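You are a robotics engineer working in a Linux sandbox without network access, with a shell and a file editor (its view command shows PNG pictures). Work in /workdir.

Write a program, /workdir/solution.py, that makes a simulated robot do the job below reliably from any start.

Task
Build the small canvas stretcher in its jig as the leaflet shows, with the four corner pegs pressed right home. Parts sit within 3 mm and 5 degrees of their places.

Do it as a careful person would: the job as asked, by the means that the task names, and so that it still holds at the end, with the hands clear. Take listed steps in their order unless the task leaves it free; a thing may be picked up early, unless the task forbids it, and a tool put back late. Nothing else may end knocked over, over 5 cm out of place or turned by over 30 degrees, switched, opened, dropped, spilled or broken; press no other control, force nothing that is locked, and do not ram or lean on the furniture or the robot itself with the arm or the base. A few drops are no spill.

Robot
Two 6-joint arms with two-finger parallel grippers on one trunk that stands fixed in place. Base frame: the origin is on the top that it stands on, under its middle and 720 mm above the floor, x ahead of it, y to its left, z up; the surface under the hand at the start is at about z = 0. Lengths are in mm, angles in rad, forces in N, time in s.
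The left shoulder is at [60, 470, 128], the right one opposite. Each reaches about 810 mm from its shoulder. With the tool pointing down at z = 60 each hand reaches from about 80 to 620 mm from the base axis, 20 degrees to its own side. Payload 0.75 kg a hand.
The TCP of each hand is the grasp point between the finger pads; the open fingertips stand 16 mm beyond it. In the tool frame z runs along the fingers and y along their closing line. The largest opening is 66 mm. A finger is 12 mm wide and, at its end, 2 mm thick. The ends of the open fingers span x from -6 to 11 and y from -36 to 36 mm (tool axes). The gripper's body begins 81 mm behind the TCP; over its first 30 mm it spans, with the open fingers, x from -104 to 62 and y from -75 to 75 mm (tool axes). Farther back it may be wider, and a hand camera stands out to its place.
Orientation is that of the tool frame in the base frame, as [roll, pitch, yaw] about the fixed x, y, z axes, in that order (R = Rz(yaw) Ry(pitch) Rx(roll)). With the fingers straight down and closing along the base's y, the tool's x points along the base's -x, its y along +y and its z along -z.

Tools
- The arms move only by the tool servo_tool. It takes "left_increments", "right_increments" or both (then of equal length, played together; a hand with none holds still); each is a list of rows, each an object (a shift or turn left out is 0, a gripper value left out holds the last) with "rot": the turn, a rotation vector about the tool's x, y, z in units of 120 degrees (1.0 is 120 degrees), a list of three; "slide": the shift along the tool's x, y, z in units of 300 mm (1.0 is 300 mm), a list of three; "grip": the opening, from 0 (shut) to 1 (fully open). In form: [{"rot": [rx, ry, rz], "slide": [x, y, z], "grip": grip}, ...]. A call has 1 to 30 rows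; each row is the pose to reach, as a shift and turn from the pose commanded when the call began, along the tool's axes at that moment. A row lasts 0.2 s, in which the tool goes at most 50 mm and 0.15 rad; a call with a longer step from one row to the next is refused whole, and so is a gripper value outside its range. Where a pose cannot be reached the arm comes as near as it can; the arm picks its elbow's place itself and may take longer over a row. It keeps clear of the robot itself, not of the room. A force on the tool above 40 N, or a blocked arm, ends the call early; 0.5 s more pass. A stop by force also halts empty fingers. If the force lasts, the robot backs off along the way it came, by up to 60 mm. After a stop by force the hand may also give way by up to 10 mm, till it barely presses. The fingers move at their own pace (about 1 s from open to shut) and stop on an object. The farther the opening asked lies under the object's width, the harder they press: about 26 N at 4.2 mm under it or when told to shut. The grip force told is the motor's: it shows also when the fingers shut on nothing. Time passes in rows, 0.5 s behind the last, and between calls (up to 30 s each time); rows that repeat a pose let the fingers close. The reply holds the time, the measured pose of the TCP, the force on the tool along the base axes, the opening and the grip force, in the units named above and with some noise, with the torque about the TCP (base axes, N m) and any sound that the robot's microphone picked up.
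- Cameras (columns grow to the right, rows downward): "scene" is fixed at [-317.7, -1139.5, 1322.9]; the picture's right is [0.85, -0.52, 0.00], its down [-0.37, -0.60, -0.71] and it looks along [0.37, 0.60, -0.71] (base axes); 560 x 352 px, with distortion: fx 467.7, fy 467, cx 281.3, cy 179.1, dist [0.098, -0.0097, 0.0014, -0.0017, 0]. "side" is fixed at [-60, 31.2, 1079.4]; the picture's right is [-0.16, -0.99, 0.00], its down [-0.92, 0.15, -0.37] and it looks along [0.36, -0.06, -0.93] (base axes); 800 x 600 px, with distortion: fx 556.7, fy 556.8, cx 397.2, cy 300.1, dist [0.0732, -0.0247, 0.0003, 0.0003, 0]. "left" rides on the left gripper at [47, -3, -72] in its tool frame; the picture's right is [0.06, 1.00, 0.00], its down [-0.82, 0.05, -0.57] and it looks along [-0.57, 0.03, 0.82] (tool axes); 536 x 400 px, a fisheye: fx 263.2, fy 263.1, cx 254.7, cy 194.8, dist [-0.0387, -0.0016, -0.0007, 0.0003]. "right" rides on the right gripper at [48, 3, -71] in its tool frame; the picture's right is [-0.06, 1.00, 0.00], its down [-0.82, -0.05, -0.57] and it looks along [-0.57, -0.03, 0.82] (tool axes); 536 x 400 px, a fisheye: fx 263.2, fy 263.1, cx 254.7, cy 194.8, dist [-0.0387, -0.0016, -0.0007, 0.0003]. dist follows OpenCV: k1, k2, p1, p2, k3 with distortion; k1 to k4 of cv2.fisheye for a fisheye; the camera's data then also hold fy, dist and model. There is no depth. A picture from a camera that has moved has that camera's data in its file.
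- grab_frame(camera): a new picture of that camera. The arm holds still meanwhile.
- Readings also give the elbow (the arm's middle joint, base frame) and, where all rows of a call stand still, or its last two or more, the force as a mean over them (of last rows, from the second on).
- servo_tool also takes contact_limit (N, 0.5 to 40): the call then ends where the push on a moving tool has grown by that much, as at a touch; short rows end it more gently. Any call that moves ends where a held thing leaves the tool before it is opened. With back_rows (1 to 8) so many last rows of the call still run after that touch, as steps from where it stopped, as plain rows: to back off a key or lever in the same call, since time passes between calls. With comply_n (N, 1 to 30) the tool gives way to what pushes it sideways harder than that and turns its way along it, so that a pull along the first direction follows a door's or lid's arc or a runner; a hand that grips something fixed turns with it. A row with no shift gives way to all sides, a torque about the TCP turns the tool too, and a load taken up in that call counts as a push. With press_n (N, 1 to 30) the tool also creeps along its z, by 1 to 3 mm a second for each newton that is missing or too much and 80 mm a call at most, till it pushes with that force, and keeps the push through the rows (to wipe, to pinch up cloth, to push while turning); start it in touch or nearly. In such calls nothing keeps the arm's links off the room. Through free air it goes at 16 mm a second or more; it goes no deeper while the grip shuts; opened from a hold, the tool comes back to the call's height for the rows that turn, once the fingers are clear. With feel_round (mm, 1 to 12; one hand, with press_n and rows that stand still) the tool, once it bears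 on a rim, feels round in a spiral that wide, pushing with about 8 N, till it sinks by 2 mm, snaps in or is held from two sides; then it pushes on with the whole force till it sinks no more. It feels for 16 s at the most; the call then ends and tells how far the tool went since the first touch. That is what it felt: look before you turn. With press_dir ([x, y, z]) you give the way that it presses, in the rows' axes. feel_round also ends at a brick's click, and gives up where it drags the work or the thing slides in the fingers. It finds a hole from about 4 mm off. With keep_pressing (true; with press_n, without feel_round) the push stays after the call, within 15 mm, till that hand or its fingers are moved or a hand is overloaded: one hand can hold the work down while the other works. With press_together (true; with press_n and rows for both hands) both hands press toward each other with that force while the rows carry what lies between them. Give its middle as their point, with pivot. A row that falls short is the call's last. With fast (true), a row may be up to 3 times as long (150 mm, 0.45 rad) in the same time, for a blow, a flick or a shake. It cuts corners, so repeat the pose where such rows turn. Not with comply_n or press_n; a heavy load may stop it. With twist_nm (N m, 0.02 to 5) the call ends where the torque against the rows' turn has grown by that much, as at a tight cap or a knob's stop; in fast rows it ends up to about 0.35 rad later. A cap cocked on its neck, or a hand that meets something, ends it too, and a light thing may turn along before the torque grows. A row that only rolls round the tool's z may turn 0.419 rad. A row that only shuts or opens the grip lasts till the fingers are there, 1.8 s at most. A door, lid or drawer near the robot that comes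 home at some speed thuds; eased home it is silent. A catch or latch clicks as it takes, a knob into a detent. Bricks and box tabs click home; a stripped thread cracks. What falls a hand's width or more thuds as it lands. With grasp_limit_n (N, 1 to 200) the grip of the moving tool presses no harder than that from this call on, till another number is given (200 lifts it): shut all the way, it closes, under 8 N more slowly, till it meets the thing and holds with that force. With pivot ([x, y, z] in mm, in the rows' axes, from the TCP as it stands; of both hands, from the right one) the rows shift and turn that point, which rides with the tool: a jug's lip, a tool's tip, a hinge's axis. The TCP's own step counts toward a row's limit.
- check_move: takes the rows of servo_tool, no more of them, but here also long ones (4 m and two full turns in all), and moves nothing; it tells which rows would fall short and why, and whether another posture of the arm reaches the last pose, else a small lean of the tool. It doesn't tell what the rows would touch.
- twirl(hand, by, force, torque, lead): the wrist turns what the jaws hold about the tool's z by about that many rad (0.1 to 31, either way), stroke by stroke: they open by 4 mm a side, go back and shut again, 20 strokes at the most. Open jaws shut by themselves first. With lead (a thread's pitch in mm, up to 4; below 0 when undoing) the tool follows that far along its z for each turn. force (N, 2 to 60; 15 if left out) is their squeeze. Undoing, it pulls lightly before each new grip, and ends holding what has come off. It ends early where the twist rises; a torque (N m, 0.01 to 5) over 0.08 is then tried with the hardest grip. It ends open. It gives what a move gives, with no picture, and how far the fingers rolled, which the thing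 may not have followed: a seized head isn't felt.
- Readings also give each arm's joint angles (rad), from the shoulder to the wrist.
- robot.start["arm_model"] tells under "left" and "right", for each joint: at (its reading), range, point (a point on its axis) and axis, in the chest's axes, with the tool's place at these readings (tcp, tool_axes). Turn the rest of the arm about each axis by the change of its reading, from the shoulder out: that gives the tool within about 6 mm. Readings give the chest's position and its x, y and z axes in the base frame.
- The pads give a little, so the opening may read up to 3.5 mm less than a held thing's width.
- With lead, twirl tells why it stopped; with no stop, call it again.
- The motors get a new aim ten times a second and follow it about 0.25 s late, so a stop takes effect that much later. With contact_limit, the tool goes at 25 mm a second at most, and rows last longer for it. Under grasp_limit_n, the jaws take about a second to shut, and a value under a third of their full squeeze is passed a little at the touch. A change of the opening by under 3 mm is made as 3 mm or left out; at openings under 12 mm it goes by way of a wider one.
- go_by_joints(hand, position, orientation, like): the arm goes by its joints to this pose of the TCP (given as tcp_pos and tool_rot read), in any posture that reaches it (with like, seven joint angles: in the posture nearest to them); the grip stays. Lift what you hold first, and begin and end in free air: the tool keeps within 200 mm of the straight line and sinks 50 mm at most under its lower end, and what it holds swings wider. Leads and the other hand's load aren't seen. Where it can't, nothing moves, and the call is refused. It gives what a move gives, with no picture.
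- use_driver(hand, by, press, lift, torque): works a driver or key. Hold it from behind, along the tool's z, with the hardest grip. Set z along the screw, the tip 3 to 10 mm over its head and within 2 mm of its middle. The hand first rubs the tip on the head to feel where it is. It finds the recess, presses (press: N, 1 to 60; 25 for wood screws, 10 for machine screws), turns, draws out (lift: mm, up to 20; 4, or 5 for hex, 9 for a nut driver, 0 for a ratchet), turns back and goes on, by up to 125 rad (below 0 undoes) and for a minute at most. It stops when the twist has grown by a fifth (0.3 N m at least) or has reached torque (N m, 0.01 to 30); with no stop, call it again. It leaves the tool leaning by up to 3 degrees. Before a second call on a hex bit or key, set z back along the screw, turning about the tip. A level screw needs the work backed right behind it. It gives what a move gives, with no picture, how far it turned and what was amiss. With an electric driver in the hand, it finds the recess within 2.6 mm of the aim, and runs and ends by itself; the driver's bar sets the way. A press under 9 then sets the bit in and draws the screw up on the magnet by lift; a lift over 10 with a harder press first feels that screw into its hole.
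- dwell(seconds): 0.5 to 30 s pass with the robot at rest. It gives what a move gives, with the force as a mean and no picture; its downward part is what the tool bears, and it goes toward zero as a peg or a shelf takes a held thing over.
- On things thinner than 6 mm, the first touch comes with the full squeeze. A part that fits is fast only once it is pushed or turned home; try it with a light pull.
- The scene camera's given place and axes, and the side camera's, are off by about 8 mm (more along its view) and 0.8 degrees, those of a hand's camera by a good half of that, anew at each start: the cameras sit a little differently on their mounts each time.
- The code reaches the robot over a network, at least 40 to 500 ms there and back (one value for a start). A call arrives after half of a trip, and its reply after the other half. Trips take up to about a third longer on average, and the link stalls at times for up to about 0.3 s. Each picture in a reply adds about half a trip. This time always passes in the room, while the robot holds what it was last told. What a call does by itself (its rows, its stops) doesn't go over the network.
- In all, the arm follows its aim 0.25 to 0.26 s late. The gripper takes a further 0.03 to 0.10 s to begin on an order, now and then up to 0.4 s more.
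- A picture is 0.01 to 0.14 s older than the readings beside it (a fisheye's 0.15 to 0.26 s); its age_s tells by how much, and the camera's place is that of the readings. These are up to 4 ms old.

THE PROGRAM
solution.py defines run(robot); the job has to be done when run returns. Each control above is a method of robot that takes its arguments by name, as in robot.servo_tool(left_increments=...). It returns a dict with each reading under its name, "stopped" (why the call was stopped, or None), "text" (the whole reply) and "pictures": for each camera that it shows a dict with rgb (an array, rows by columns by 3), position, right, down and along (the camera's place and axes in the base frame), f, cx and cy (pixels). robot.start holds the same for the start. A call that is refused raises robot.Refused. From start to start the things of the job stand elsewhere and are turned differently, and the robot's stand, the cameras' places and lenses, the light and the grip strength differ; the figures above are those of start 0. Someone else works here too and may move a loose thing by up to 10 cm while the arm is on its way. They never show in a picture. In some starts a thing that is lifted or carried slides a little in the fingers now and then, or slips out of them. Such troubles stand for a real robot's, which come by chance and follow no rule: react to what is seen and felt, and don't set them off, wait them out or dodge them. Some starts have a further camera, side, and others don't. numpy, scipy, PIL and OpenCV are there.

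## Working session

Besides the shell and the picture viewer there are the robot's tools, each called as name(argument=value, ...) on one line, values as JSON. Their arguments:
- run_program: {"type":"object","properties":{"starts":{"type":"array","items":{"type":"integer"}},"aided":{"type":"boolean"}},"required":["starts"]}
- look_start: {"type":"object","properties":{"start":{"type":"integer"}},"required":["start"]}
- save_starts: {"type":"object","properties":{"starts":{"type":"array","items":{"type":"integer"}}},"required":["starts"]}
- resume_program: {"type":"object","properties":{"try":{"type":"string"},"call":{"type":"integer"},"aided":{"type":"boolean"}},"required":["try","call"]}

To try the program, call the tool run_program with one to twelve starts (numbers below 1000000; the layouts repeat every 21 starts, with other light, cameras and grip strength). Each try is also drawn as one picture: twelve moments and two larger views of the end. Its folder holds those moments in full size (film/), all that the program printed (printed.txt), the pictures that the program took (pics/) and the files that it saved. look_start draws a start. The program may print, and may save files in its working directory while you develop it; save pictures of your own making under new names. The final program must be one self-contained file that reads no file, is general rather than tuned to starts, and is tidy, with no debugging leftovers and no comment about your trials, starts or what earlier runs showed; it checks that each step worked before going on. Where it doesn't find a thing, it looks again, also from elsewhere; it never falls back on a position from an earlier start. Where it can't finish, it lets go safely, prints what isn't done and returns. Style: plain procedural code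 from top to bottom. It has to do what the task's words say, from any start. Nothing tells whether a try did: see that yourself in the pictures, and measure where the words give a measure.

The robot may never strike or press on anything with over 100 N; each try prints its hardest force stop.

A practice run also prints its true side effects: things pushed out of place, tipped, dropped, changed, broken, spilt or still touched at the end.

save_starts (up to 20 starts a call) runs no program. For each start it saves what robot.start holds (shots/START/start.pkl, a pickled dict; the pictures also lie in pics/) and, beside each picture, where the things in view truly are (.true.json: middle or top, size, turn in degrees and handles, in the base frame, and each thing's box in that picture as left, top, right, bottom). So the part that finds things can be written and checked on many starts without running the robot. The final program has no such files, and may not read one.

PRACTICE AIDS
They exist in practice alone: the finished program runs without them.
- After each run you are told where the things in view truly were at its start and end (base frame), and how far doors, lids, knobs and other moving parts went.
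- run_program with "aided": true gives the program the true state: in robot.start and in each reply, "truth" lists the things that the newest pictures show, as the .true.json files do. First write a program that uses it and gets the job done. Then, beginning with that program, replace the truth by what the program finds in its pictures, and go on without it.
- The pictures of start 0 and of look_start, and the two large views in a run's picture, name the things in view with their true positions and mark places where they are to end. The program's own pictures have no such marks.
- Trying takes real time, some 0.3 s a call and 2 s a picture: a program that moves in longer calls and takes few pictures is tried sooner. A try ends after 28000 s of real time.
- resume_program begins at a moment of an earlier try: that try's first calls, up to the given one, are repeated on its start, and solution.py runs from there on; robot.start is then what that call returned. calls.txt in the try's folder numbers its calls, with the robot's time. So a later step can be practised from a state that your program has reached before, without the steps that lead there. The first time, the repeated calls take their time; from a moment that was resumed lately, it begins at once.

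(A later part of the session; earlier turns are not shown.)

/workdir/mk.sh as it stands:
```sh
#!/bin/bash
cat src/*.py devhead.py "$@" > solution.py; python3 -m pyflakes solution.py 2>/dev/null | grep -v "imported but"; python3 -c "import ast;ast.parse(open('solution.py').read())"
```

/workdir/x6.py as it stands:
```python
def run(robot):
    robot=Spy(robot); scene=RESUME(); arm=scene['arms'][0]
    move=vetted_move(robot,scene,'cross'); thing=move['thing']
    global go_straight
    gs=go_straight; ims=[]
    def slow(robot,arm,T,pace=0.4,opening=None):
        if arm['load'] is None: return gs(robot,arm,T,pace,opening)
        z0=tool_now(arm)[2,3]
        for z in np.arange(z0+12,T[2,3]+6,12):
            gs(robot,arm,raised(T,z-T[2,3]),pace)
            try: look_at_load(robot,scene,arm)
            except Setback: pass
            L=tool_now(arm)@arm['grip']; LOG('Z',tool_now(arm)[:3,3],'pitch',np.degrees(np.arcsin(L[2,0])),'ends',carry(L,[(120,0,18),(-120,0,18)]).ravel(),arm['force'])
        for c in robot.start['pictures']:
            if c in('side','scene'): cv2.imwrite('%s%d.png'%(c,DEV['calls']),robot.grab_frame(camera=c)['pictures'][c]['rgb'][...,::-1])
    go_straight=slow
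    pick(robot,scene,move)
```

```bash
cd /workdir; cat src/g_plan.py
```

```text
# ---------------------------------------------------------------- keeping clear

# The hand as convex solids in tool axes: the fingers with the gap between them; boxes for rail, wrist and both cameras.
FINGER_PLANES = unit(np.array([(1, 0, 0.364), (-1, 0, 0.364), (0, 1, 0.436), (0, -1, 0.436),
                               (1, 0, 0), (-1, 0, 0), (0, 1, 0), (0, -1, 0), (0, 0, 1), (0, 0, -1)]))
BODY_BOXES = np.array([[(-28, -75, -105), (26, 75, -81)], [(-44, -44, -235), (44, 44, -105)],
                       [(-110, -36, -146), (-40, 36, -100)], [(36, -14, -88), (60, 14, -66)]])
BODY_CORNERS = np.array([(x, y, z) for low, high in BODY_BOXES for x in (low[0], high[0]) for y in (low[1], high[1])
                         for z in (low[2], high[2])])
BODY_MARGIN = 6.0
HOVER = 55.0
PAD = np.array([2.5, 0, 12])


def grid_points(xs, ys, zs):
    return np.stack(np.meshgrid(xs, ys, zs), -1).reshape(-1, 3).astype(float)


def column(middle, radius, z0, z1):
    """Points on the side and the top of an upright cylinder."""
    rings = [(radius, z) for z in np.arange(z1, z0, -12)] + [(r, z1) for r in np.arange(radius, 0, -14)]
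    return np.array([(middle[0] + r * np.cos(a), middle[1] + r * np.sin(a), z) for r, z in rings
                     for a in np.linspace(0, 2 * np.pi, int(r / 2) + 2)])


def room_points(jig, leaflet):
    """Points on what stands round the work: the leaflet, the wall and its sill, the paint pots, the robot itself."""
    x, y = jig[:2, 3]
    stand = np.r_[grid_points([0], np.linspace(-215, 215, 36), np.arange(0, 275, 9)),
                  grid_points(np.arange(0, 190, 12), (-215, 215), np.arange(0, 275, 12))]
    stand += np.outer(stand[:, 2], (0.725, 0, 0)) + (x + 161, y + leaflet, 0)
    along = np.arange(-700, 700, 20)
    found = [stand, grid_points([x + 355], along, np.arange(0, 500, 20)), grid_points(x + np.arange(295, 355, 20), along, [250, 275, 300, 325]),
             grid_points(x + np.arange(-110, 300, 14), y + np.arange(588, 760, 14), [40, 60, 80]),
             column((0, 0), 52, 0, 55), column((0, 0), 29, 55, 200), column((-30, 0), 45, 200, 500)]
    found += [column((x + ahead, y + 541), 24, 0, 58) for ahead in (-87, -7)]
    for shoulder in SHOULDER.values():
        found += [column(shoulder, 108, 0, 12), column(shoulder, 68, 12, 170)]
    return np.concatenate(found)


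def skin_points(kind):
    """Points on a part's edges and all over its upward faces."""
    found = [KIT[kind]["points"][::2]]
    for corners, _, z1, _ in KIT[kind]["prisms"]:
        low, high = np.min(corners, 0), np.max(corners, 0)
        found.append(grid_points(np.arange(low[0] + 3, high[0], 7), np.arange(low[1] + 3, high[1], 7), [z1]))
    if kind == "peg":
        found += [KIT[kind]["points"][::4] * (1, 1, share) for share in (0.2, 0.6)]
    found = np.concatenate(found)
    return found[distance_to(dict(kind=kind, pose=np.eye(4)), found) < 0.5]


SKIN = {kind: skin_points(kind) for kind in KIT}


def obstacles(scene, without=None):
    return np.concatenate([scene["room"]] + [carry(thing["pose"], SKIN[thing["kind"]])
                                            for thing in scene["things"] if thing is not without])


def box_gap(points, low, high):
    return np.maximum(low - points, points - high).max(1).min(initial=99)


def clearance(T, opening, cloud, load=None):
    """The least room round the hand at this pose, and round its load (kind, pose in the tool), among a cloud of points."""
    near = carry(inverse(T), cloud[(np.abs(cloud - carry(T, (0, 0, -70))) < 230).all(1)])
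    half = opening / 2 + 1.9
    offsets = (FINGER_PLANES * [(7.5, 0, 16), (-2.5, 0, 16), (0, half, 16), (0, -half, 16), (32, 0, 0), (-34, 0, 0),
                                (0, half + 28, 0), (0, -half - 28, 0), (0, 0, 16), (0, 0, -81)]).sum(1)
    room = (near @ FINGER_PLANES.T - offsets).max(1).min(initial=99)
    body = min(carry(T, BODY_CORNERS)[:, 2].min(), *[box_gap(near, low, high) for low, high in BODY_BOXES])
    room = min(room, body - BODY_MARGIN)
    if load is not None:
        points = KIT[load[0]]["points"]
        room = min(room, box_gap(carry(inverse(load[1]), near), points.min(0), points.max(0)), carry(T @ load[1], points[::8])[:, 2].min())
    return room


def raised(T, height):
    return pose((0, 0, height)) @ T


def strain(arm, T):
    """How awkward a tool pose (or each of many) is for an arm; endless where it is out of reach."""
    q = joints_for(arm["hand"], T) - arm["offset"]
    _, _, elbow, roll, pitch, spin = np.abs(np.moveaxis(q, -1, 0))
    cost = 4 * np.maximum(0, 0.8 - elbow) + 3 * np.maximum(0, 0.6 - pitch) + 0.3 * roll + 0.05 * spin + np.maximum(0, spin - 2.6)
    return np.where(((q > JOINT_RANGE[0]) & (q < JOINT_RANGE[1])).all(-1), cost, np.inf)


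def above(arm, T, height):
    """The tool pose this high over T, or as high as the arm reaches."""
    while height > HOVER and strain(arm, raised(T, height)) == np.inf:
        height -= 5
    return raised(T, height)


def robot_allows(robot, arm, path):
    """Whether the robot's own check lets the tool go along these true joints."""
    path = np.array(path)[np.unique(np.linspace(0, len(path) - 1, 30).astype(int))]
    reply = robot.check_move(**{arm["hand"] + "_increments": rows_for(arm, aim_for(arm, path))})
    return "fall short" not in reply["text"]


def robot_reaches(robot, arm, T):
    """Whether the robot's own check finds a clear posture for coming down to this pose."""
    path = [*np.linspace(joints_now(arm), joints_for(arm["hand"], raised(T, HOVER)), 12)[1:], joints_for(arm["hand"], T)]
    reply = robot.check_move(**{arm["hand"] + "_increments": rows_for(arm, aim_for(arm, np.array(path)))})
    LOG("CHECK", reply["text"][:200]) if "fall short" in reply["text"] else None
    return "no clear posture" not in reply["text"]


def plan_way(arm, start, end, opening, cloud, load=None):
    """Joints from start to end that keep the hand and its load clear: straight, or by way of a point in between."""
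    hand = arm["hand"]

    def sweep(a, b):
        return list(np.linspace(a, b, int(np.abs(b - a) @ (18, 14, 12, 7, 7, 6)) + 2)[1:])

    def room_at(q):
        T = tool_pose(hand, q)
        return min(clearance(T, opening, cloud, load), carry(T, (0, 0, 16))[2])

    need = min(32 if load else 20, 0.8 * room_at(start) - 1, 0.8 * room_at(end) - 1)
    chance, vias = np.random.default_rng(0), []
    for _ in range(400):
        share = chance.uniform(0.1, 0.9)
        via = start + share * (end - start) + chance.normal(0, 1, 6) * (0.25, 0.25, 0.25, 0.1, 0.25, 0.8) * chance.uniform(0.3, 1.3)
        if ((via - arm["offset"] > JOINT_RANGE[0]) & (via - arm["offset"] < JOINT_RANGE[1])).all():
            length = sum(np.linalg.norm(step * (3, 3, 3, 1, 1, 0.7)) for step in (via - start, end - via))
            vias.append((length, via))
    for via in [(start + end) / 2] + [via for _, via in sorted(vias, key=lambda item: item[0])]:
        if room_at(via) > need:
            path = sweep(start, via) + sweep(via, end)
            if all(room_at(q) > need for q in path[2::5] + path):
                yield path


# ---------------------------------------------------------------- choosing how to move a part

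NAME = dict(long="long bar", short="short bar", cross="cross bar", peg="corner peg", brace="brace")
EASY = 3.5


def places_in_jig(kind):
    """Where the leaflet wants the parts of a kind, in the jig's axes."""
    corners = [(a, b) for a in (1, -1) for b in (1, -1)]
    return dict(long=[flat(105 * a, 0, 12, np.pi / 2) for a in (1, -1)], short=[flat(0, 135 * b, 12) for b in (1, -1)],
                cross=[flat(0, 0, 12)], peg=[flat(105 * a, 135 * b, 30) for a, b in corners],
                brace=[flat(75 * a, 105 * b, 30, np.arctan2(b, a) - np.pi / 2) for a, b in corners])[kind]


def alike(kind, T):
    """All poses that put a part of this kind in the same place as T does."""
    spins = np.arange(0, 360, dict(peg=20 if abs(T[2, 2]) > 0.7 else 360, brace=360).get(kind, 180)) * DEG
    ends = (0, np.pi) if kind == "peg" else (0,)
    return [T @ pose(axes=about_z(spin) @ about_y(end)) for spin in spins for end in ends]


def grasp_at(point, width, tip, heading, lean, roll=0):
    """(cost, tool pose, width) for fingers that straddle a point, their lowest corner at height tip; angles in degrees."""
    T = pose(axes=downward(heading * DEG, lean * DEG) @ turn((roll * DEG, 0, 0)))
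    corners = carry(T, [(x, side * (width / 2 + 6), 16) for x in (7.5, -2.5) for side in (-1, 1)])
    T[:3, 3] = np.r_[point[:2] - carry(T, PAD)[:2], tip - corners[:, 2].min()]
    return abs(lean) / 30 + abs(roll) / 5, T, width


def grasps_for(thing):
    """Ways to take a thing where it is: (cost, tool pose, its width between the fingers)."""
    kind, T = thing["kind"], thing["pose"]
    if is_lying(thing):
        along, tip = np.arctan2(T[1, 2], T[0, 2]) / DEG, T[2, 3] - 4.5
        found = [(abs(shift) / 20 - abs(lean) / 40, grasp_at(carry(T, (0, 0, shift)), 10, tip, along + flip, lean, roll))
                 for shift in (0, -6, 6, -12, 12) for flip in (0, 180) for lean in (0, 15, -15, 30, -30, -40, 45) for roll in (0, -14, 14)]
        found += [(0.5, grasp_at(T[:3, 3], 36, tip, along + flip, lean)) for flip in (90, 270) for lean in range(-30, 46, 15)]
    elif kind == "peg":
        found = [(0, grasp_at(T[:3, 3], 10, T[2, 3] + 5, heading, lean)) for heading in range(0, 360, 20) for lean in (0, 12, -12, 25, -25)]
    else:
        shifts = dict(long=(-26, 26, -42, 42), short=(0, -20, 20), cross=(0, -20, 20, -40, 40), brace=(0, -14, 14, -26, 26))[kind]
        found = [(abs(shift) / 30, grasp_at(carry(T, (shift, 0, 0)), 2 * HALF[kind][1], T[2, 3] + (1 if roll else 3), yaw_of(T) / DEG + flip, lean, roll))
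                 for shift in shifts for flip in (0, 180) for lean in (0, 10, -10, 20, -20, 30, -30, 42, -42) for roll in (0, -10, 10)]
    return [(extra + cost, tool, width) for extra, (cost, tool, width) in found]


def grip_after(thing, tool, width):
    """A thing's pose in the tool once the fingers have shut on it, squared it and centred it."""
    grip = inverse(tool) @ thing["pose"]
    across = grip[:3, 1]
    if thing["kind"] == "peg":
        across = grip[:3, 2] if width > 20 else unit((0, 1, 0) - grip[1, 2] * grip[:3, 2])
    grip = pose(PAD, turn(np.cross(across, (0, np.sign(across[1]), 0)))) @ pose(-PAD) @ grip
    return pose((0, -grip[1, 3], 0)) @ grip


def opening_for(T, width, cloud):
    """The widest useful opening for coming down to this pose or leaving it, and the room that is left; or None."""
    for gap in (9, 6, 4, 2.5) if clearance(T, width + 5, cloud) > 1.9 else ():
        room = min(gap, *[clearance(raised(T, height), width + 2 * gap, cloud) for height in (0, 12, 30, 60)])
        if room > min(gap, 4) - 0.6:
            return width + 2 * gap, room
    return None


def reach_cost(arm, T):
    """The cost of coming down to tool poses: their strain, and more near the robot or where the like has failed before."""
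    palm = T[..., :2, 3] - 90 * T[..., :2, 2]
    tight = np.maximum(188 - np.linalg.norm(palm - SHOULDER[arm["hand"]][:2], axis=-1), 125 - np.linalg.norm(palm, axis=-1))
    cost = strain(arm, T) + 0.3 * strain(arm, raised(T, HOVER)) + np.where(tight < 35, np.maximum(tight, 0) / 10, np.inf)
    for failed, penalty in arm["failed"]:
        cost = cost + np.where(np.abs((T - failed) * (70, 70, 70, 1)).max((-1, -2)) < 10, penalty, 0)
    return cost


def planner_for(thing, arms, cloud):
    """A function that gives the best move of a thing to one of some goals, with the tool no steeper than told; or None."""
    holder = [arm for arm in arms if arm["load"] is thing]
    if holder:
        arms, grasps = holder, [(0, thing["pose"] @ inverse(holder[0]["grip"]), holder[0]["width"])]
        pick_costs, room = np.zeros((1, 1)), {0: (holder[0]["width"], 9)}
    else:
        grasps, room = grasps_for(thing), {}
        pick_costs = np.array([reach_cost(arm, np.array([tool for _, tool, _ in grasps])) for arm in arms]) + [cost for cost, _, _ in grasps]
    hands = np.array([inverse(grip_after(thing, tool, width)) for _, tool, width in grasps])
    usable = np.isfinite(pick_costs)

    def best(goals, steepest):
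        ends, moves = np.array([T for goal in goals for T in alike(thing["kind"], goal)]), []
        side, number, end = np.nonzero(usable[..., None] & (hands[:, :3, 2] @ ends[:, 2, :3].T < -np.cos(steepest)))
        puts, costs = ends[end] @ hands[number], pick_costs[side, number]
        for k, arm in enumerate(arms):
            costs[side == k] += reach_cost(arm, puts[side == k])
        tried = 0
        for k in np.argsort(costs)[:np.isfinite(costs).sum()]:
            _, pick, width = grasps[number[k]]
            if number[k] not in room:
                room[number[k]] = opening_for(pick, width, cloud)
                usable[:, number[k]] &= bool(room[number[k]])
            if room[number[k]]:
                (opening, gap), leaving, tried = room[number[k]], opening_for(puts[k], width, cloud), tried + 1
                if leaving:
                    moves.append(dict(thing=thing, arm=arms[side[k]], pick=pick, put=puts[k], goal=ends[end[k]], width=width, opening=opening,
                                      leaving=leaving[0], cost=costs[k] + 0.3 * (12 - min(gap, 6) - min(leaving[1], 6))))
                if len(moves) == 3 or tried == 60:
                    break
        return cheapest(moves)

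    return best


def cheapest(moves):
    return min((move for move in moves if move), key=lambda move: move["cost"], default=None)


def open_places(scene, kind):
    places = [scene["things"][0]["pose"] @ place for place in places_in_jig(kind)]
    taken = [thing["pose"][:3, 3] for thing in scene["things"] if thing["kind"] == kind and thing.get("seated")]
    return [place for place in places if all(np.linalg.norm(place[:3, 3] - spot) > 10 for spot in taken)]


def stopovers(scene, thing, cloud, lying):
    """Free places (cost, pose) where a part can wait for a new grasp, on the table or the cross bar; the best first."""
    kind, jig = thing["kind"], scene["things"][0]["pose"]
    spots = grid_points(np.arange(60, 600, 40), jig[1, 3] + np.arange(-480, 481, 40), [0])
    if kind != "peg":
        poses = [flat(*spot, yaw) for spot in spots for yaw in np.arange(0, 360 if kind == "brace" else 180, 45) * DEG]
    elif lying:
        poses = [lying_peg(x, y, np.arctan2(y - 470 * np.sign(y), x - 60)) for x, y, _ in spots]
    else:
        poses = [flat(x, y, 18) for x, y, _ in spots]
    near = cKDTree(np.r_[cloud[cloud[:, 2] < 70, :2], carry(thing["pose"], SKIN[kind])[:, :2]])
    outlines = np.array([carry(T, KIT[kind]["points"][::12]) for T in poses])
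    gaps = near.query(outlines[..., :2], distance_upper_bound=70)[0].min(1)
    gaps[~on_table(jig, outlines - (0, 30, 0)).all(1)] = 0
    found = [(max(0, 70 - gap) / 40, T) for gap, T in zip(gaps, poses) if gap > 22]
    if not open_places(scene, "cross") and not lying:
        tops = dict(peg=[flat(x, 0, 48) for x in (-100, -60, -20, 20)], brace=[flat(-20, 0, 30, yaw) for yaw in (0, np.pi)])
        found += [(0.3, jig @ T) for T in tops.get(kind, []) if distance_to(dict(kind=kind, pose=raised(jig @ T, 4)), cloud).min() > 3]
    aims = np.array([thing["pose"][:2, 3]] if lying else [place[:2, 3] for place in open_places(scene, kind)])
    return sorted(((cost + np.linalg.norm(aims - T[:2, 3], axis=1).min() / 400, T) for cost, T in found), key=lambda item: item[0])


def best_move(scene, thing, cloud, stops):
    """The first move of the best way to seat a thing with so many stopovers at most, and the cost of all of it; or None."""
    plan = planner_for(thing, scene["arms"], cloud)
    direct = plan(open_places(scene, thing["kind"]), (26 if thing["kind"] == "peg" else 43) * DEG)
    moves = [dict(direct, seating=True)] if direct else []
    if stops and not (direct and direct["cost"] < EASY):
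        staged = ((cost, plan([T], 63 * DEG)) for cost, T in stopovers(scene, thing, cloud, stops > 1 and thing["kind"] == "peg"))
        for cost, move in itertools.islice((pair for pair in staged if pair[1]), 25):
            onward = best_move(scene, dict(kind=thing["kind"], pose=move["goal"]), cloud, stops - 1)
            if onward:
                moves.append(dict(move, seating=False, cost=move["cost"] + cost + 1 + onward["cost"]))
            if len(moves) >= (1 if stops > 1 else 8):
                break
    return cheapest(moves)


def next_move(scene, kind):
    """The next move for this kind of part: into the jig if that can be done well, else to where it can be taken anew."""
    loose = [arm["load"] for arm in scene["arms"] if arm["load"]]
    loose = loose or [thing for thing in scene["things"] if thing["kind"] == kind and not thing.get("seated")]
    if not loose:
        raise Setback(f"a {NAME[kind]} was not found")
    for stops in (0, 1, 2):
        move = cheapest(best_move(scene, thing, obstacles(scene, thing), stops) for thing in loose)
        if move and (stops or move["cost"] < EASY):
            return move
    raise Setback(f"no way was found to take a {NAME[kind]}")
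```

```bash
cd /workdir; cat src/h_look.py src/i_pick.py
```

```text
# ---------------------------------------------------------------- moving about and looking

def over_table(arm, swing, radius, z, spin=0.0, lean=0.0):
    """A tool pose at this radius from the arm's shoulder, swung (degrees) from straight ahead toward the other arm."""
    inward = -DEG if arm["hand"] == "left" else DEG
    place = SHOULDER[arm["hand"]] * (1, 1, 0) + about_z(swing * inward) @ (radius, 0, z)
    return pose(place, downward((swing + spin) * inward, lean * DEG))


def load_of(arm):
    return (arm["load"]["kind"], arm["grip"]) if arm["load"] else None


def is_holding(arm):
    return arm["width"] - 4 < arm["opening"] < arm["width"] + 2.5


def check_hold(arm):
    if not is_holding(arm):
        raise Setback("the part is not in the fingers")


def forget(scene, thing):
    """Strike a thing off the list of what is known; it will be looked for."""
    scene["things"] = [other for other in scene["things"] if other is not thing]
    scene["lost"].append(thing)


def make_room(robot, scene, arm):
    for other in scene["arms"]:
        if other is not arm and not other["parked"]:
            park(robot, scene, other)


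def travel(robot, scene, arm, T, opening=None):
    """Take the hand through free air to this pose, after parking the other one."""
    make_room(robot, scene, arm)
    arm["parked"] = False
    cross_over(robot, scene, arm, T, opening)


def cross_over(robot, scene, arm, T, opening):
    cloud, widest = obstacles(scene, arm["load"]), max(arm["opening"], opening or 0)
    for path in itertools.islice(plan_way(arm, joints_now(arm), joints_for(arm["hand"], T), widest, cloud, load_of(arm)), 8):
        if robot_allows(robot, arm, path):
            if not follow(robot, arm, path, 0.7 if arm["load"] else 0.85, opening):
                raise Setback(f"the {arm['hand']} arm was stopped on its way")
            return
    raise Setback(f"no clear way for the {arm['hand']} arm")


def park(robot, scene, arm):
    cross_over(robot, scene, arm, over_table(arm, 0, 270, 240), None)
    arm["parked"] = True


def take_view(robot, arm):
    view = make_view(robot.grab_frame(camera=arm["hand"])["pictures"][arm["hand"]])
    view.update(read=arm["read"], opening=arm["opening"])
    return place_view(arm, view)


def place_view(arm, view):
    """Give a view its camera's pose, as far as the arm is known by now."""
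    mark_room(view, arm["mount"], view["opening"])
    view.update(camera=tool_pose(arm["hand"], view["read"] + arm["offset"]) @ arm["mount"],
                spread=camera_spread(arm, view["read"], arm["doubt"]))
    return view


def get_bearings(robot, scene, arm):
    """Find where the arm's camera sits, where the jig is, and how far off the arm's joints read."""
    for swing, radius, spin in ((58, 400, 0), (45, 400, 10), (70, 380, -10), (58, 330, 0), (50, 410, 60), (66, 400, -60)):
        travel(robot, scene, arm, over_table(arm, swing, radius, 250, spin, -10), 28)
        narrow = take_view(robot, arm)
        set_fingers(robot, arm, FULL_OPENING)
        view = take_view(robot, arm)
        arm["mount"] = fit_mount(arm["drawn_mount"], [narrow, view])
        found = search_jig(place_view(arm, view), view["camera"])
        if found:
            break
    else:
        raise Setback("the jig was not found")
    note_sight(arm, view, found[1], found[0], found[2])
    jig = dict(kind="jig", pose=calibrate([arm], found[0]), seated=True)
    side = 1 if arm["hand"] == "left" else -1
    for x, y, z, heading, lean in ((50, 110, 125, -147, 0), (-115, 20, 125, 23, 0), (-15, 20, 115, -60, 22)):
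        T = pose(carry(jig["pose"], (x, y * side, z)), downward(heading * side * DEG, lean * DEG))
        while strain(arm, T) > 1.5:
            T[:2, 3] += 15 * unit(SHOULDER[arm["hand"]][:2] - T[:2, 3])
        travel(robot, scene, arm, T)
        settle(robot, arm, T)
        view = take_view(robot, arm)
        camera, _, shares, weight = fit_view(view, view["camera"], view["spread"], [jig], {0: None}, (12, 12, 8, 5, 3, 2))
        LOG("bearing", arm["hand"], shares, view=view)
        if shares[0][1] > 0.7:
            note_sight(arm, view, camera, jig["pose"], weight)
            jig["pose"] = calibrate([arm], jig["pose"])
    return jig


def survey_views(robot, scene, arm, jig, round_number):
    """Pictures of an arm's side of the table; each later round takes them from somewhere else."""
    chance, views, cloud = np.random.default_rng(round_number), [], obstacles(scene)
    far = jig[0, 3] + 80
    stands = [(58, 390, 250, 0, -12), (95, 220, 250, 0, -15), (42, 290, 240, 0, -15), (5, 250, 250, 0, -15), (22, far, 230, 0, -10)]
    for stand in stands:
        for _ in range(30):
            T = over_table(arm, *(stand + min(round_number, 1) * chance.uniform((-14, -50, -70, -60, -5), (14, 70, 0, 60, 15))))
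            if strain(arm, T) < 2 and clearance(T, FULL_OPENING, cloud) > 30:
                travel(robot, scene, arm, T, FULL_OPENING)
                views.append(take_view(robot, arm))
                break
    return views


def set_up(robot, scene):
    """Learn both arms, the jig and the room, and find the parts."""
    arms, views = scene["arms"], []
    for arm in arms[::-1]:
        jig = get_bearings(robot, scene, arm)
        scene["room"] = room_points(jig["pose"], 40)
        views += [(arm, view) for view in survey_views(robot, scene, arm, jig["pose"], 0)]
    jig["pose"] = calibrate(arms, jig["pose"])
    views = [place_view(arm, view) for arm, view in views]
    scene.update(things=[jig] + find_parts(views, [jig], []), room=room_points(jig["pose"], find_leaflet(views, jig["pose"])))
    LOG("found", [(t["kind"], t["pose"][:3, 3].round()) for t in scene["things"]], find_leaflet(views, jig["pose"]), [a["offset"] / DEG for a in arms])


def take_stock(robot, scene):
    """Look over the table anew: forget what is no longer in its place, and find what is missing."""
    views = [view for arm in scene["arms"] for view in survey_views(robot, scene, arm, scene["things"][0]["pose"], scene["rounds"])]
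    for thing in scene["things"]:
        if (not thing.get("seated") and thing["kind"] != "peg" and best_views(thing, views)
                and judge(thing, neighbours(scene, thing), views) < 0.55):
            forget(scene, thing)
    for peg in scene["things"]:
        if peg["kind"] == "peg" and any(block["kind"] == "block" and distance_to(block, peg["pose"][:3, 3]) < 8 for block in scene["lost"]):
            forget(scene, peg)
    found = find_parts(views, scene["things"], scene["lost"])
    LOG("stock", [(t["kind"], t["pose"][:3, 3].round()) for t in scene["lost"]], "->", [(t["kind"], t["pose"][:3, 3].round()) for t in found])
    scene["things"] += found
    scene["lost"] = [thing for thing in scene["lost"] if thing["kind"] != "block"]
    scene["rounds"] = scene["rounds"] + 1 if missing(scene) else 0


def missing(scene):
    return [kind for kind in COUNT if sum(thing["kind"] == kind for thing in scene["things"]) < COUNT[kind]]


def grip_spread(arm, grip):
    """The covariance of a load's pose: it may have shifted along the fingers' faces and swung between them."""
    own = (1.5, 0.5, 0.7, 0.01, 0.015, 0.01) if arm["load"]["kind"] == "peg" else (3, 0.7, 2, 0.025, 0.06, 0.025)
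    axes = block_diag(grip[:3, :3], grip[:3, :3])
    return axes.T @ np.diag(own) ** 2 @ axes


def sureness(shares):
    """One figure for how well a thing fits a picture, lengthwise and crosswise."""
    count, share, crosswise = shares
    return min(share, crosswise + 0.15) * (count >= 8)


def neighbours(scene, thing):
    return [other for other in scene["things"] if other is not thing and np.linalg.norm(other["pose"][:3, 3] - thing["pose"][:3, 3]) < 400]


def observe(scene, arm, view, thing, spread, reaches):
    """Fit a thing, loose or in the hand, with the jig and what is seated in it as landmarks.

    If the picture bears them out, puts right the thing's pose and the hand's, and gives True.
    """
    if thing is arm["load"]:
        thing["pose"] = view["camera"] @ inverse(arm["mount"]) @ arm["grip"]
    things, spreads = [thing] + neighbours(scene, thing), {0: spread}
    for number, other in enumerate(things):
        if number and other.get("seated"):
            spreads[number] = None if other["kind"] == "jig" else resting_spread(other, 0.4, 0.003)
        elif number and distance_to(other, thing["pose"][:3, 3]) < 70:
            spreads[number] = resting_spread(other, 3, 0.03)
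    camera, poses, shares, _ = fit_view(view, view["camera"], view["spread"], things, spreads, reaches, 0 if thing is arm["load"] else None)
    LOG("observe", thing["kind"], " ".join("%s:%d/%.2f/%.2f" % (things[n]["kind"][:2], *s) for n, s in shares.items() if s[0] > 20 or n == 0), "cam", step_of(inverse(view["camera"]) @ camera) * D6, "thing", step_of(inverse(thing["pose"]) @ poses[0]) * D6, view=view)
    if sureness(shares[0]) < 0.6:
        return False
    tool = camera @ inverse(arm["mount"])
    arm["local"] = joints_for(arm["hand"], tool) - view["read"] - arm["offset"]
    for number in spreads:
        if things[number].get("seated"):
            things[number]["seen"] = poses[number]
        elif sureness(shares[number]) >= 0.6:
            things[number]["pose"] = poses[number]
    if thing is arm["load"]:
        arm["grip"] = inverse(tool) @ thing["pose"]
    return True


def look_at_load(robot, scene, arm):
    """See how the load sits in the fingers, even if it has slid or swung in them, and where the hand is."""
    check_hold(arm)
    view, thing, fits = take_view(robot, arm), arm["load"], []
    tool, axis = view["camera"] @ inverse(arm["mount"]), np.eye(3)[2 if thing["kind"] == "peg" else 0]
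    for swing, slide in itertools.product((0, 8, -8, 16, -16, 26, -26, 38, -38), (0, 7, -7, 16, -16)):
        grip = pose(PAD, about_y(swing * DEG)) @ pose(-PAD) @ arm["taken"] @ pose(slide * axis)
        thing["pose"] = tool @ grip
        _, poses, shares, _ = fit_view(view, view["camera"], view["spread"], [thing] + neighbours(scene, thing),
                                       {0: grip_spread(arm, grip)}, (8, 5, 3, 2), 0)
        fits.append((sureness(shares[0]) - 0.1 * bool(fits) - abs(swing) / 200 - abs(slide) / 100, inverse(tool) @ poses[0]))
        if fits[0][0] > 0.92 - 1.1 / np.sqrt(shares[0][0] + 1) and len(fits) == 1:
            break
    else:
        arm["taken"] = max(fits, key=lambda fit: fit[0])[1]
        LOG("LOAD SEARCH", fits[0][0], max(fit[0] for fit in fits), step_of(inverse(arm["grip"]) @ arm["taken"]) * D6)
    arm["grip"] = arm["taken"]
    if not observe(scene, arm, view, thing, grip_spread(arm, arm["grip"]), (8, 5, 3, 2)):
        raise Setback(f"the {NAME[thing['kind']]} is not seen in the fingers")


def look_at_resting(robot, scene, arm, thing, doubt):
    """Whether a thing rests within about so many millimetres of where it is thought to be; puts its pose right."""
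    return observe(scene, arm, take_view(robot, arm), thing, resting_spread(thing, doubt, 0.03 * doubt if is_lying(thing) else 0.01 * doubt), (14, 10, 6, 3, 2))


# ---------------------------------------------------------------- taking a part and setting it down

def go_straight(robot, arm, T, pace=0.4, opening=None):
    if not follow(robot, arm, straight(arm, tool_now(arm), T), pace, opening):
        raise Setback(f"the {arm['hand']} arm met something")


def radius_of(arm):
    return np.linalg.norm(tool_now(arm)[:2, 3] - SHOULDER[arm["hand"]][:2])


def dip(robot, arm, depth):
    """Lower the tool by the shoulder alone: friction holds the other joints just as they are."""
    aims = np.tile(arm["aim"], (int(depth / 2) + 4, 1))
    aims[:, 1] = aim_for(arm, joints_now(arm))[1] + DRAG[1] + np.minimum(np.arange(len(aims)) * 2, depth) / radius_of(arm)
    if not play(robot, arm, aims):
        raise Setback(f"the {arm['hand']} arm met something")


def load_miss(arm, goal):
    """How far the load is from a goal: its shift and turn along the base's axes."""
    T = tool_now(arm) @ arm["grip"]
    return np.r_[T[:3, 3] - goal[:3, 3], turn_of(T[:3, :3] @ goal[:3, :3].T)]


def pick(robot, scene, move):
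    thing, arm = move["thing"], move["arm"]
    relative = inverse(thing["pose"]) @ move["pick"]
    travel(robot, scene, arm, raised(move["pick"], HOVER), FULL_OPENING)
    settle(robot, arm, raised(move["pick"], HOVER))
    if not look_at_resting(robot, scene, arm, thing, 4):
        forget(scene, thing)
        raise Setback(f"a {NAME[thing['kind']]} is not where it was")
    target = thing["pose"] @ relative
    go_straight(robot, arm, raised(target, 24), 0.4, move["opening"])
    settle(robot, arm, raised(target, 24), 2)
    go_straight(robot, arm, target, 0.2)
    LOG("at grasp", tool_now(arm)[:3, 3] - target[:3, 3], arm["force"])
    if tool_now(arm)[2, 3] > target[2, 3] + 0.8:
        dip(robot, arm, tool_now(arm)[2, 3] - target[2, 3])
    if tool_now(arm)[2, 3] > target[2, 3] + 4:
        raise Setback(f"the fingers do not get down round the {NAME[thing['kind']]}")
    arm.update(width=move["width"], mishaps=0)
    set_fingers(robot, arm, 0)
    LOG("closed", tool_now(arm)[:3, 3] - target[:3, 3], arm["force"], arm["opening"])
    check_hold(arm)
    arm["grip"] = arm["taken"] = grip_after(thing, tool_now(arm), move["width"])
    arm["load"] = thing
    go_straight(robot, arm, raised(target, 25), 0.15)
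    go_straight(robot, arm, above(arm, target, 95))
    LOG("lifted", arm["force"], arm["opening"])
    look_at_load(robot, scene, arm)


def carry_over(robot, scene, arm, goal, entry):
    """Carry the load to high over its goal, and see that it can still be put there as it sits in the fingers."""
    travel(robot, scene, arm, above(arm, goal @ inverse(arm["grip"]), entry + 60))
    look_at_load(robot, scene, arm)
    put = goal @ inverse(arm["grip"])
    leaving = opening_for(put, arm["width"], obstacles(scene, arm["load"]))
    if not leaving or reach_cost(arm, put) == np.inf:
        raise Setback(f"the {NAME[arm['load']['kind']]} has shifted too far in the fingers")
    return leaving[0]


def let_go(robot, arm, opening):
    """Stop pushing, open the fingers and draw the hand up clear."""
    play(robot, arm, [aim_for(arm, joints_now(arm))] * 2)
    set_fingers(robot, arm, opening)
    arm["load"] = None
    start = tool_now(arm)
    go_straight(robot, arm, raised(start, 25), 0.2)
    go_straight(robot, arm, raised(start, HOVER))
    set_fingers(robot, arm, FULL_OPENING)


def touch_down(robot, arm, goal):
    """Lower the load until what is under it holds the hand up."""
    for _ in range(8):
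        height = load_miss(arm, goal)[2]
        depth = np.clip(height + 4, 4, 14)
        dip(robot, arm, depth)
        LOG("set down", load_miss(arm, goal) * D6, arm["force"])
        if load_miss(arm, goal)[2] > height - depth + 2.5:
            break


def set_down(robot, scene, arm, goal):
    """Rest the load at a stopover."""
    thing = arm["load"]
    leaving = carry_over(robot, scene, arm, goal, 10)
    for height in (25, 9):
        go_straight(robot, arm, raised(goal, height) @ inverse(arm["grip"]), 0.3)
        settle(robot, arm, raised(goal, height) @ inverse(arm["grip"]))
        look_at_load(robot, scene, arm)
    touch_down(robot, arm, goal)
    thing["pose"] = pose(load_miss(arm, goal)[:3] * (1, 1, 0)) @ goal
    let_go(robot, arm, leaving)
    if not look_at_resting(robot, scene, arm, thing, 3):
        forget(scene, thing)
        raise Setback(f"the {NAME[thing['kind']]} did not stay where it was put")


def lay_aside(robot, scene, arm):
    """Put the load on a free spot of the table by feel alone."""
    thing = arm["load"]
    cloud = obstacles(scene, thing)
    plan = planner_for(thing, [arm], cloud)
    spots = [T for lying in (True, False) for _, T in stopovers(scene, thing, cloud, lying)]
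    move = next(filter(None, (plan([T], 63 * DEG) for T in spots)), None)
    goal = move["goal"] if move else tool_now(arm) @ arm["grip"]
    if move:
        travel(robot, scene, arm, above(arm, move["put"], 70))
        go_straight(robot, arm, raised(move["put"], 25), 0.2)
    touch_down(robot, arm, goal if move else raised(goal, -goal[2, 3]))
    thing["pose"] = tool_now(arm) @ arm["grip"]
    forget(scene, thing)
    let_go(robot, arm, arm["width"] + 12)
```

```bash
cd /workdir; cat src/j_seat.py src/k_job.py devhead.py lg.sh ev.sh embed.py
```

```text
# ---------------------------------------------------------------- seating a part

# How high over its seat a part first meets what guides it, and how far from its middle.
ENTRY = dict(long=17.5, short=17.5, cross=18, peg=18, brace=16)
SPAN = dict(long=100, short=80, cross=80, peg=0, brace=42)
BEARERS = dict(peg=("short",), brace=("long", "short"))


def as_seen(scene, kind, place):
    """A peg's or a brace's place, moved along with the bars under it as the last picture showed them."""
    spot = place[:3, 3]
    shifts = [carry(bar["seen"] @ inverse(bar["pose"]), spot) - spot for bar in scene["things"]
              if bar["kind"] in BEARERS.get(kind, ()) and distance_to(bar, spot) < 20]
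    return pose(np.mean(shifts, 0)) @ place if shifts else place


def line_up(robot, scene, arm, place):
    """Hold the load just over its seat, so that a dip of the shoulder takes it in; gives the seat as it was seen."""
    kind = arm["load"]["kind"]
    for step in range(6):
        goal = as_seen(scene, kind, place)
        entering = raised(goal, ENTRY[kind]) @ inverse(arm["grip"])
        mouth = pose((*goal[:2, 3], 46 if kind == "brace" else 30))
        miss = step_of(inverse(mouth) @ tool_now(arm) @ inverse(entering) @ mouth)
        slopes = joint_slopes(arm["hand"], joints_now(arm), inverse(entering) @ mouth)
        after_dip = np.eye(6) - np.outer(slopes[:, 1] / slopes[2, 1], np.eye(6)[2])
        left = after_dip @ miss
        aside = np.linalg.norm(left[[0, 1, 5]] * (1, 1, SPAN[kind]))
        LOG("line up", step, left * D6, "height", miss[2], "goal", goal[:3, 3] - place[:3, 3])
        if aside > 3.5 or np.linalg.norm(left[3:5]) > 1.3 * DEG or not 1 < miss[2] < 13:
            q = joints_for(arm["hand"], entering) - np.eye(6)[1] * (7 if miss[2] < 30 else 20) / radius_of(arm)
            go_straight(robot, arm, tool_pose(arm["hand"], q), 0.3)
            settle(robot, arm, tool_pose(arm["hand"], q))
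        elif aside > (0.7 if kind in ("peg", "brace") else 1.0) + 0.05 * step and step < 5:
            trim = np.linalg.solve((after_dip @ slopes)[[0, 1, 5], 3:], -0.8 * left[[0, 1, 5]])
            shake(robot, arm, arm["aim"] + np.r_[0, 0, 0, trim], DEAD_BAND * (0, 0, 0, 1, 1, 1))
        else:
            return goal
        look_at_load(robot, scene, arm)
    raise Setback(f"the {NAME[kind]} could not be lined up")


def work_in(robot, arm, goal):
    """Dip the load into its guides, then wiggle it down to its seat."""
    kind = arm["load"]["kind"]
    dip(robot, arm, load_miss(arm, goal)[2] - ENTRY[kind] + 5 + 6 * (kind == "peg"))
    LOG("poke", load_miss(arm, goal) * D6, arm["force"])
    beat = np.arange(18)[:, None] * (1.1, 0, 1.1, 1.1, 1.1, 1.7) + np.pi / 2 * np.array((0, 0, 1, 0, 1, 0))
    for stroke in range(4):
        height = load_miss(arm, goal)[2]
        if height < 1.2:
            break
        q = joints_for(arm["hand"], raised(goal, max(height - 5, 0)) @ inverse(arm["grip"]))
        aim = aim_for(arm, q) + lead_for(arm, q, 2 + stroke / 2)
        aim[1] += 0.6 * DEAD_BAND[1]
        if not play(robot, arm, [*(aim + (1.2 + 0.3 * stroke) * DEAD_BAND * np.sin(beat)), aim, aim]):
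            raise Setback(f"the {NAME[kind]} is stuck")
        LOG("wiggle", load_miss(arm, goal) * D6, arm["force"])


def look_at_seat(robot, scene, arm, thing):
    spread = np.diag([0.8, 0.8, 1.2, 0.06, 0.06, 0.01] if thing["kind"] == "peg" else [2, 2, 2, 0.02, 0.02, 0.02]) ** 2
    return observe(scene, arm, take_view(robot, arm), thing, spread, (10, 7, 5, 3, 2))


def press_home(robot, arm, peg, place, force):
    """Press a peg down with the shut fingertips, and note how far it went."""
    top, T = carry(peg["pose"], (0, 0, 18 * np.sign(peg["pose"][2, 2]))), tool_now(arm)
    T[:3, 3] += np.r_[top[:2], place[2, 3] + 18] - carry(T, (2.5 - np.clip(20 * T[2, 0], -4, 4), 0, 16))
    proud = top[2] - place[2, 3] - 18
    go_straight(robot, arm, raised(T, proud + 9), 0.3, 0)
    settle(robot, arm, raised(T, proud + 9), 1.5)
    dip(robot, arm, tool_now(arm)[2, 3] - T[2, 3] - proud + 3)
    LOG("touch", tool_now(arm)[:3, 3] - T[:3, 3], arm["force"])
    q = joints_for(arm["hand"], T)
    pushing, resting = (aim_for(arm, q) + lead_for(arm, q, push) for push in (force, 4))
    play(robot, arm, [*np.linspace(arm["aim"], pushing, 14), pushing, pushing, pushing])
    peg["pose"] = raised(place, tool_now(arm)[2, 3] - T[2, 3])
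    LOG("press", force, tool_now(arm)[:3, 3] - T[:3, 3], arm["force"])
    play(robot, arm, np.linspace(arm["aim"], resting, 5))
    go_straight(robot, arm, raised(T, proud + 10), 0.2)
    go_straight(robot, arm, raised(T, 32), 0.3)
    set_fingers(robot, arm, FULL_OPENING)


def is_seated(thing, place):
    off = step_of(inverse(place) @ thing["pose"])
    LOG("seated?", off * D6)
    if thing["kind"] == "peg":
        return np.linalg.norm(off[:2]) < 2.5 and abs(off[2]) < 2
    return np.linalg.norm(off[:3]) < 3.5 and np.linalg.norm(off[3:5]) < 1.8 * DEG


def seat(robot, scene, arm, place):
    thing = arm["load"]
    kind = thing["kind"]
    for _ in range(3):
        leaving = carry_over(robot, scene, arm, place, ENTRY[kind])
        goal = line_up(robot, scene, arm, place)
        work_in(robot, arm, raised(goal, 6 * (kind == "peg")))
        if kind == "peg" and load_miss(arm, goal)[2] < 10:
            thing["pose"] = raised(place, max(load_miss(arm, goal)[2], 5))
            break
        look_at_load(robot, scene, arm)
        if is_seated(thing, place):
            break
        go_straight(robot, arm, raised(tool_now(arm), 45), 0.2)
    else:
        raise Setback(f"the {NAME[kind]} does not go in")
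    let_go(robot, arm, leaving)
    seen = look_at_seat(robot, scene, arm, thing)
    for force in (26, 32) if kind == "peg" else ():
        press_home(robot, arm, thing, place, force)
        seen = look_at_seat(robot, scene, arm, thing)
        if seen and is_seated(thing, place):
            break
    if not seen:
        forget(scene, thing)
    if not (seen and is_seated(thing, place)):
        raise Setback(f"the {NAME[kind]} did not stay in its seat")
    thing.update(pose=place, seen=place, seated=True)


# ---------------------------------------------------------------- the job

ORDER = ("long", "short", "cross", "peg", "brace")
PATIENCE = 30


def vetted_move(robot, scene, kind):
    """The best next move whose poses pass the robot's own check."""
    for _ in range(15):
        move = next_move(scene, kind)
        arm = move["arm"]
        make_room(robot, scene, arm)
        poses = [move["put"]] if arm["load"] else [move["pick"], move["put"]]
        barred = [(T, 20) for T in poses if not robot_reaches(robot, arm, T)]
        if not barred:
            return move
        arm["failed"] += barred
    raise Setback(f"no {NAME[kind]} is within reach")


def make_move(robot, scene, kind):
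    """Take a part and seat it, or put it at a stopover. A pose at which that goes wrong stays in disfavour."""
    move = vetted_move(robot, scene, kind)
    arm = move["arm"]
    LOG("MOVE", kind, arm["hand"], move["thing"]["pose"][:3, 3], move["goal"][:3, 3], move["seating"], LEAN(move["pick"]), LEAN(move["put"]), move["cost"])
    if not arm["load"]:
        arm["failed"].append((move["pick"], 1.5))
        pick(robot, scene, move)
        arm["failed"].pop()
    arm["failed"].append((move["put"], 1.5))
    if move["seating"]:
        seat(robot, scene, arm, move["goal"])
    else:
        set_down(robot, scene, arm, move["goal"])
    arm["failed"].pop()
    SAVE(scene)


def back_off(robot, scene, arm, keep):
    """After a setback, get a hand up into free air. It keeps its load if it may and if that has given little trouble."""
    if not (arm["load"] and is_holding(arm)):
        set_fingers(robot, arm, arm["opening"] + 8)
    start = tool_now(arm)
    if start[2, 3] < 130:
        follow(robot, arm, straight(arm, start, above(arm, start, 70)), 0.2)
    renew_aim(robot, arm)
    if arm["load"]:
        arm["load"]["pose"] = tool_now(arm) @ arm["grip"]
        arm["mishaps"] += 1
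        if not is_holding(arm):
            forget(scene, arm["load"])
            arm["load"] = None
        elif arm["mishaps"] > 3 or not keep:
            lay_aside(robot, scene, arm)


def build(robot, scene):
    """Go on with the job from wherever it stands."""
    if not scene["things"]:
        set_up(robot, scene)
    elif not any(arm["load"] for arm in scene["arms"]):
        take_stock(robot, scene)
    while missing(scene) and scene["rounds"] < 2 and not any(arm["load"] for arm in scene["arms"]):
        take_stock(robot, scene)
    SAVE(scene)
    for kind in ORDER:
        while open_places(scene, kind):
            make_move(robot, scene, kind)


def run(robot):
    arms = [make_arm(robot, hand) for hand in HANDS]
    trunk = np.concatenate([column((0, 0), 52, 0, 55), column((-20, 0), 50, 55, 500)])
    scene = dict(arms=arms, things=[], lost=[], rounds=0, room=trunk)
    for attempt in range(PATIENCE):
        try:
            for arm in arms:
                back_off(robot, scene, arm, True)
            build(robot, scene)
            break
        except (Setback, robot.Refused) as trouble:
            print(f"Setback: {trouble}")
            LOG("SETBACK", trouble)
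            SAVE(scene)
    for arm in arms:
        try:
            back_off(robot, scene, arm, False)
            park(robot, scene, arm)
        except (Setback, robot.Refused) as trouble:
            print(f"The {arm['hand']} hand could not be parked: {trouble}")
    undone = [f"{count} x {NAME[kind]}" for kind in ORDER
              if (count := COUNT[kind] - sum(thing["kind"] == kind and "seated" in thing for thing in scene["things"]))]
    print("Not done: " + ", ".join(undone) if undone else "The stretcher is built.")
    LOG("END", undone)
import pickle,time,sys,base64,traceback
np.set_printoptions(linewidth=250,suppress=True,precision=2)
D6=np.array([1,1,1,57.3,57.3,57.3]); DEV=dict(n=0,t=0,calls=0,f=None)
def LOG(*a,view=None):
    if DEV['f'] is None: DEV['f']=open('log.txt','w')
    tag=''
    if view is not None:
        DEV['n']+=1; tag=' #%d'%DEV['n']; s=2
        m=cv2.resize(view['rgb'][...,::-1].astype(np.uint8),None,fx=s,fy=s,interpolation=cv2.INTER_CUBIC); E=view.get('fit')
        for p,ok in zip(E['pixel'],E['fitting']) if E else (): cv2.circle(m,tuple(np.round((p+0.5)*s-0.5).astype(int).tolist()),1,(0,255,0) if ok else (0,0,255),-1)
        cv2.imwrite('v%03d.jpg'%DEV['n'],m,[cv2.IMWRITE_JPEG_QUALITY,88])
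    DEV['f'].write('%d %.0f '%(DEV['calls'],DEV['t'])+' '.join(('%.2f'%x if isinstance(x,float) else str(x)) for x in a).replace('array','').replace('np.float64','')+tag+'\n'); DEV['f'].flush()
class Spy:
    def __init__(s,r): s.r=r; s.start=r.start; s.Refused=r.Refused
    def __getattr__(s,n):
        def f(**k):
            DEV['calls']+=1; r=getattr(s.r,n)(**k); DEV['t']=r.get('time_s',DEV['t']); DEV['last']=r
            if r.get('stopped'): LOG('STOPPED',n,r['stopped'])
            for line in r.get('text','').split('\n'):
                if 'sound' in line or 'heard' in line or 'microphone' in line: LOG('SOUND',line[:150])
            return r
        return f
def SAVE(scene): pickle.dump((DEV['calls'],scene),open('s%d.pkl'%DEV['calls'],'wb'))
LEAN=lambda T:int(np.degrees(np.arccos(-T[2,2]*.99999)))
_run=run
def run(robot):
    try: _run(Spy(robot))
    except Exception: LOG('CRASH',traceback.format_exc())
#!/bin/bash
# lg.sh run from to : compact log (V=1 keeps observe details)
sed 's/  */ /g; s/\[ /[/g; s/ \]/]/g; s/\b0\.\([0-9]\)/.\1/g; s/1\.00/1/g' runs/$1*/log.txt | grep -v ' SAG ' | awk -v a=${2:-0} -v b=${3:-99999} '($1+0>=a && $1+0<=b) || $1!~/^[0-9]/' | if [ -z "$V" ]; then sed -E 's/(observe [a-z]+ [^ ]+) .* (thing .*)/\1 \2/; s/ goal \[.*//; /SAVED/d; /^ *[~^]+$/d'; else cat; fi | cut -c1-${W:-200}
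#!/bin/bash
# events only
W=${W:-150} ./lg.sh $1 $2 $3 | grep -E "MOVE|SETBACK|SEARCH|STOPPED|stock|CRASH|CHECK|SOUND|END|Error"
import sys,base64,zlib
print("CHECKPOINT=%r"%base64.b64encode(zlib.compress(open(sys.argv[1],'rb').read())).decode())
print("def RESUME():\n    import zlib\n    DEV['calls'],scene=pickle.loads(zlib.decompress(base64.b64decode(CHECKPOINT)))\n    return scene")
```

```bash
cd /workdir; python3 embed.py runs/021_start9/s393.pkl > w/ck.py; ./mk.sh w/ck.py x6.py; ./lg.sh 021_start9 380 430; ls runs | tail -20
```

```text
381 670 observe short sh:164/.96/.87 thing [-1.16 -.12 .3 -.15 .13 -.02] #67
381 670 line up 2 [-.38 1.29 0. .21 .2 -0.] height 7.19
383 674 observe short sh:160/.96/.87 thing [-1.15 -.09 .35 -.02 .18 -.05] #68
383 674 line up 3 [.6 .73 0. .11 -.16 -.08] height 6.86
384 677 poke [.12 -1. 13.67 -.74 .21 .09] [-2.5 -2.3 1.7]
385 681 wiggle [-1.08 -.22 6.28 -.16 .16 .15] [.1 .4 1.3]
386 686 wiggle [-1.59 .47 -.7 -.16 .16 .15] [-1.7 -.6 2.6]
387 686 observe short sh:137/.95/.84 thing [-1.21 .02 .12 .07 .26 -.18] #69
387 686 seated? [1.51 -.36 -.92 .25 -.07 .01]
393 695 observe short sh:164/.98/.93 thing [-.86 -.02 .31 -.43 .18 -0.] #70
393 695 seated? [.65 -.38 -.61 -.19 .12 .01]
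398 704 MOVE cross left [254.04 392.76 0.] [279.31 -2.33 12.] True 0 0 1.16
402 711 observe cross cr:154/1/1 thing [-2.61 1.16 -.02 0. -.01 .08] #71
405 719 at grasp [-.81 .22 -.67] [1.8 .1 -1.2]
406 720 closed [-.52 .41 -.26] [0. .1 -.6] 29.20
408 725 lifted [-.8 .2 -2.1] 29.20
409 725 LOAD SEARCH .42 .72 [-2.53 -.09 1.27 .25 38.94 .66]
409 725 observe cross cr:96/.96/1 thing [.38 -.51 -.09 -.11 .11 -.08] #72
412 732 observe cross cr:98/.94/1 thing [.17 .77 -.54 .4 1. -.09] #73
412 732 SETBACK the cross bar has shifted too far in the fingers
417 739 MOVE cross left [276.41 1.92 103.39] [220. 277.67 0.] False 39 40 3.13
420 746 observe cross cr:98/1/1 thing [1.43 .54 .42 .28 .52 -.33] #74
423 752 observe cross cr:99/1/1 thing [1.55 .8 -.01 .4 .28 -.37] #75
426 757 observe cross cr:99/1/1 thing [1.39 .76 -.08 .46 .03 -.3] #76
427 760 set down [-2.25 1.63 1.14 .93 2.2 .2] [.1 1.7 10.5]
009_start4
009_start6
009_start9
010_start4
011_start4
012_start4
013_start4
014_start4
015_start4
016_start4
017_start4
018_start4
019_start4
020_start4
021_start0
021_start1
021_start3
021_start6
021_start7
021_start9
```

resume_program(try="021_start9", call=393)

```text
start 9: the program ran to its end; ended at 742 s after 30 calls; force stops 0; side effects: st cross is still touched; picture: runs/022_start9/film.png
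truly, at the start (base frame, mm): long stretcher bar middle [270.0, 222.0, 17.0], turned -1.0 degrees; short stretcher bar middle [278.0, 334.0, 17.0], turned 0.0 degrees; long stretcher bar middle [268.0, 280.0, 17.0], turned -3.0 degrees; short stretcher bar middle [310.0, -200.0, 17.0], turned -180.0 degrees; cross bar middle [250.0, 394.0, 9.0], turned 179.0 degrees; small mitred brace middle [45.0, -168.0, 6.0], turned -71.0 degrees; small mitred brace middle [195.0, -343.0, 6.0], turned 80.0 degrees; small mitred brace middle [13.0, -312.0, 6.0], turned -34.0 degrees; small mitred brace middle [467.0, -466.0, 6.0], turned 7.0 degrees; corner peg middle [531.0, -287.0, 5.0], turned -126.0 degrees; corner peg middle [351.0, -251.0, 5.0], turned -100.0 degrees; corner peg middle [296.0, -333.0, 24.0], turned 16.0 degrees; corner peg middle [401.0, -377.0, 5.0], turned -51.0 degrees; green paint pot middle [273.0, 541.0, 28.0], turned -90.0 degrees; oil bottle middle [353.0, 613.0, 37.0], turned -90.0 degrees; red paint pot middle [273.0, 613.0, 28.0], turned -90.0 degrees
truly, at the end (base frame, mm): long stretcher bar middle [383.0, 0.0, 29.0], turned -90.0 degrees; short stretcher bar middle [278.0, 135.0, 29.0], turned 0.0 degrees; long stretcher bar middle [173.0, 0.0, 29.0], turned -90.0 degrees; short stretcher bar middle [278.0, -135.0, 29.0], turned 0.0 degrees; cross bar middle [251.0, 394.0, 107.0], turned -180.0 degrees; small mitred brace middle [45.0, -168.0, 6.0], turned -71.0 degrees; small mitred brace middle [195.0, -343.0, 6.0], turned 80.0 degrees; small mitred brace middle [13.0, -312.0, 6.0], turned -34.0 degrees; small mitred brace middle [467.0, -466.0, 6.0], turned 7.0 degrees; corner peg middle [531.0, -287.0, 5.0], turned -126.0 degrees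; corner peg middle [351.0, -251.0, 5.0], turned -100.0 degrees; corner peg middle [296.0, -333.0, 24.0], turned 16.0 degrees; corner peg middle [401.0, -377.0, 5.0], turned -51.0 degrees; green paint pot middle [273.0, 541.0, 28.0], turned -90.0 degrees; orange paint pot middle [193.0, 541.0, 28.0], turned -90.0 degrees; red paint pot middle [273.0, 613.0, 28.0], turned -90.0 degrees
```

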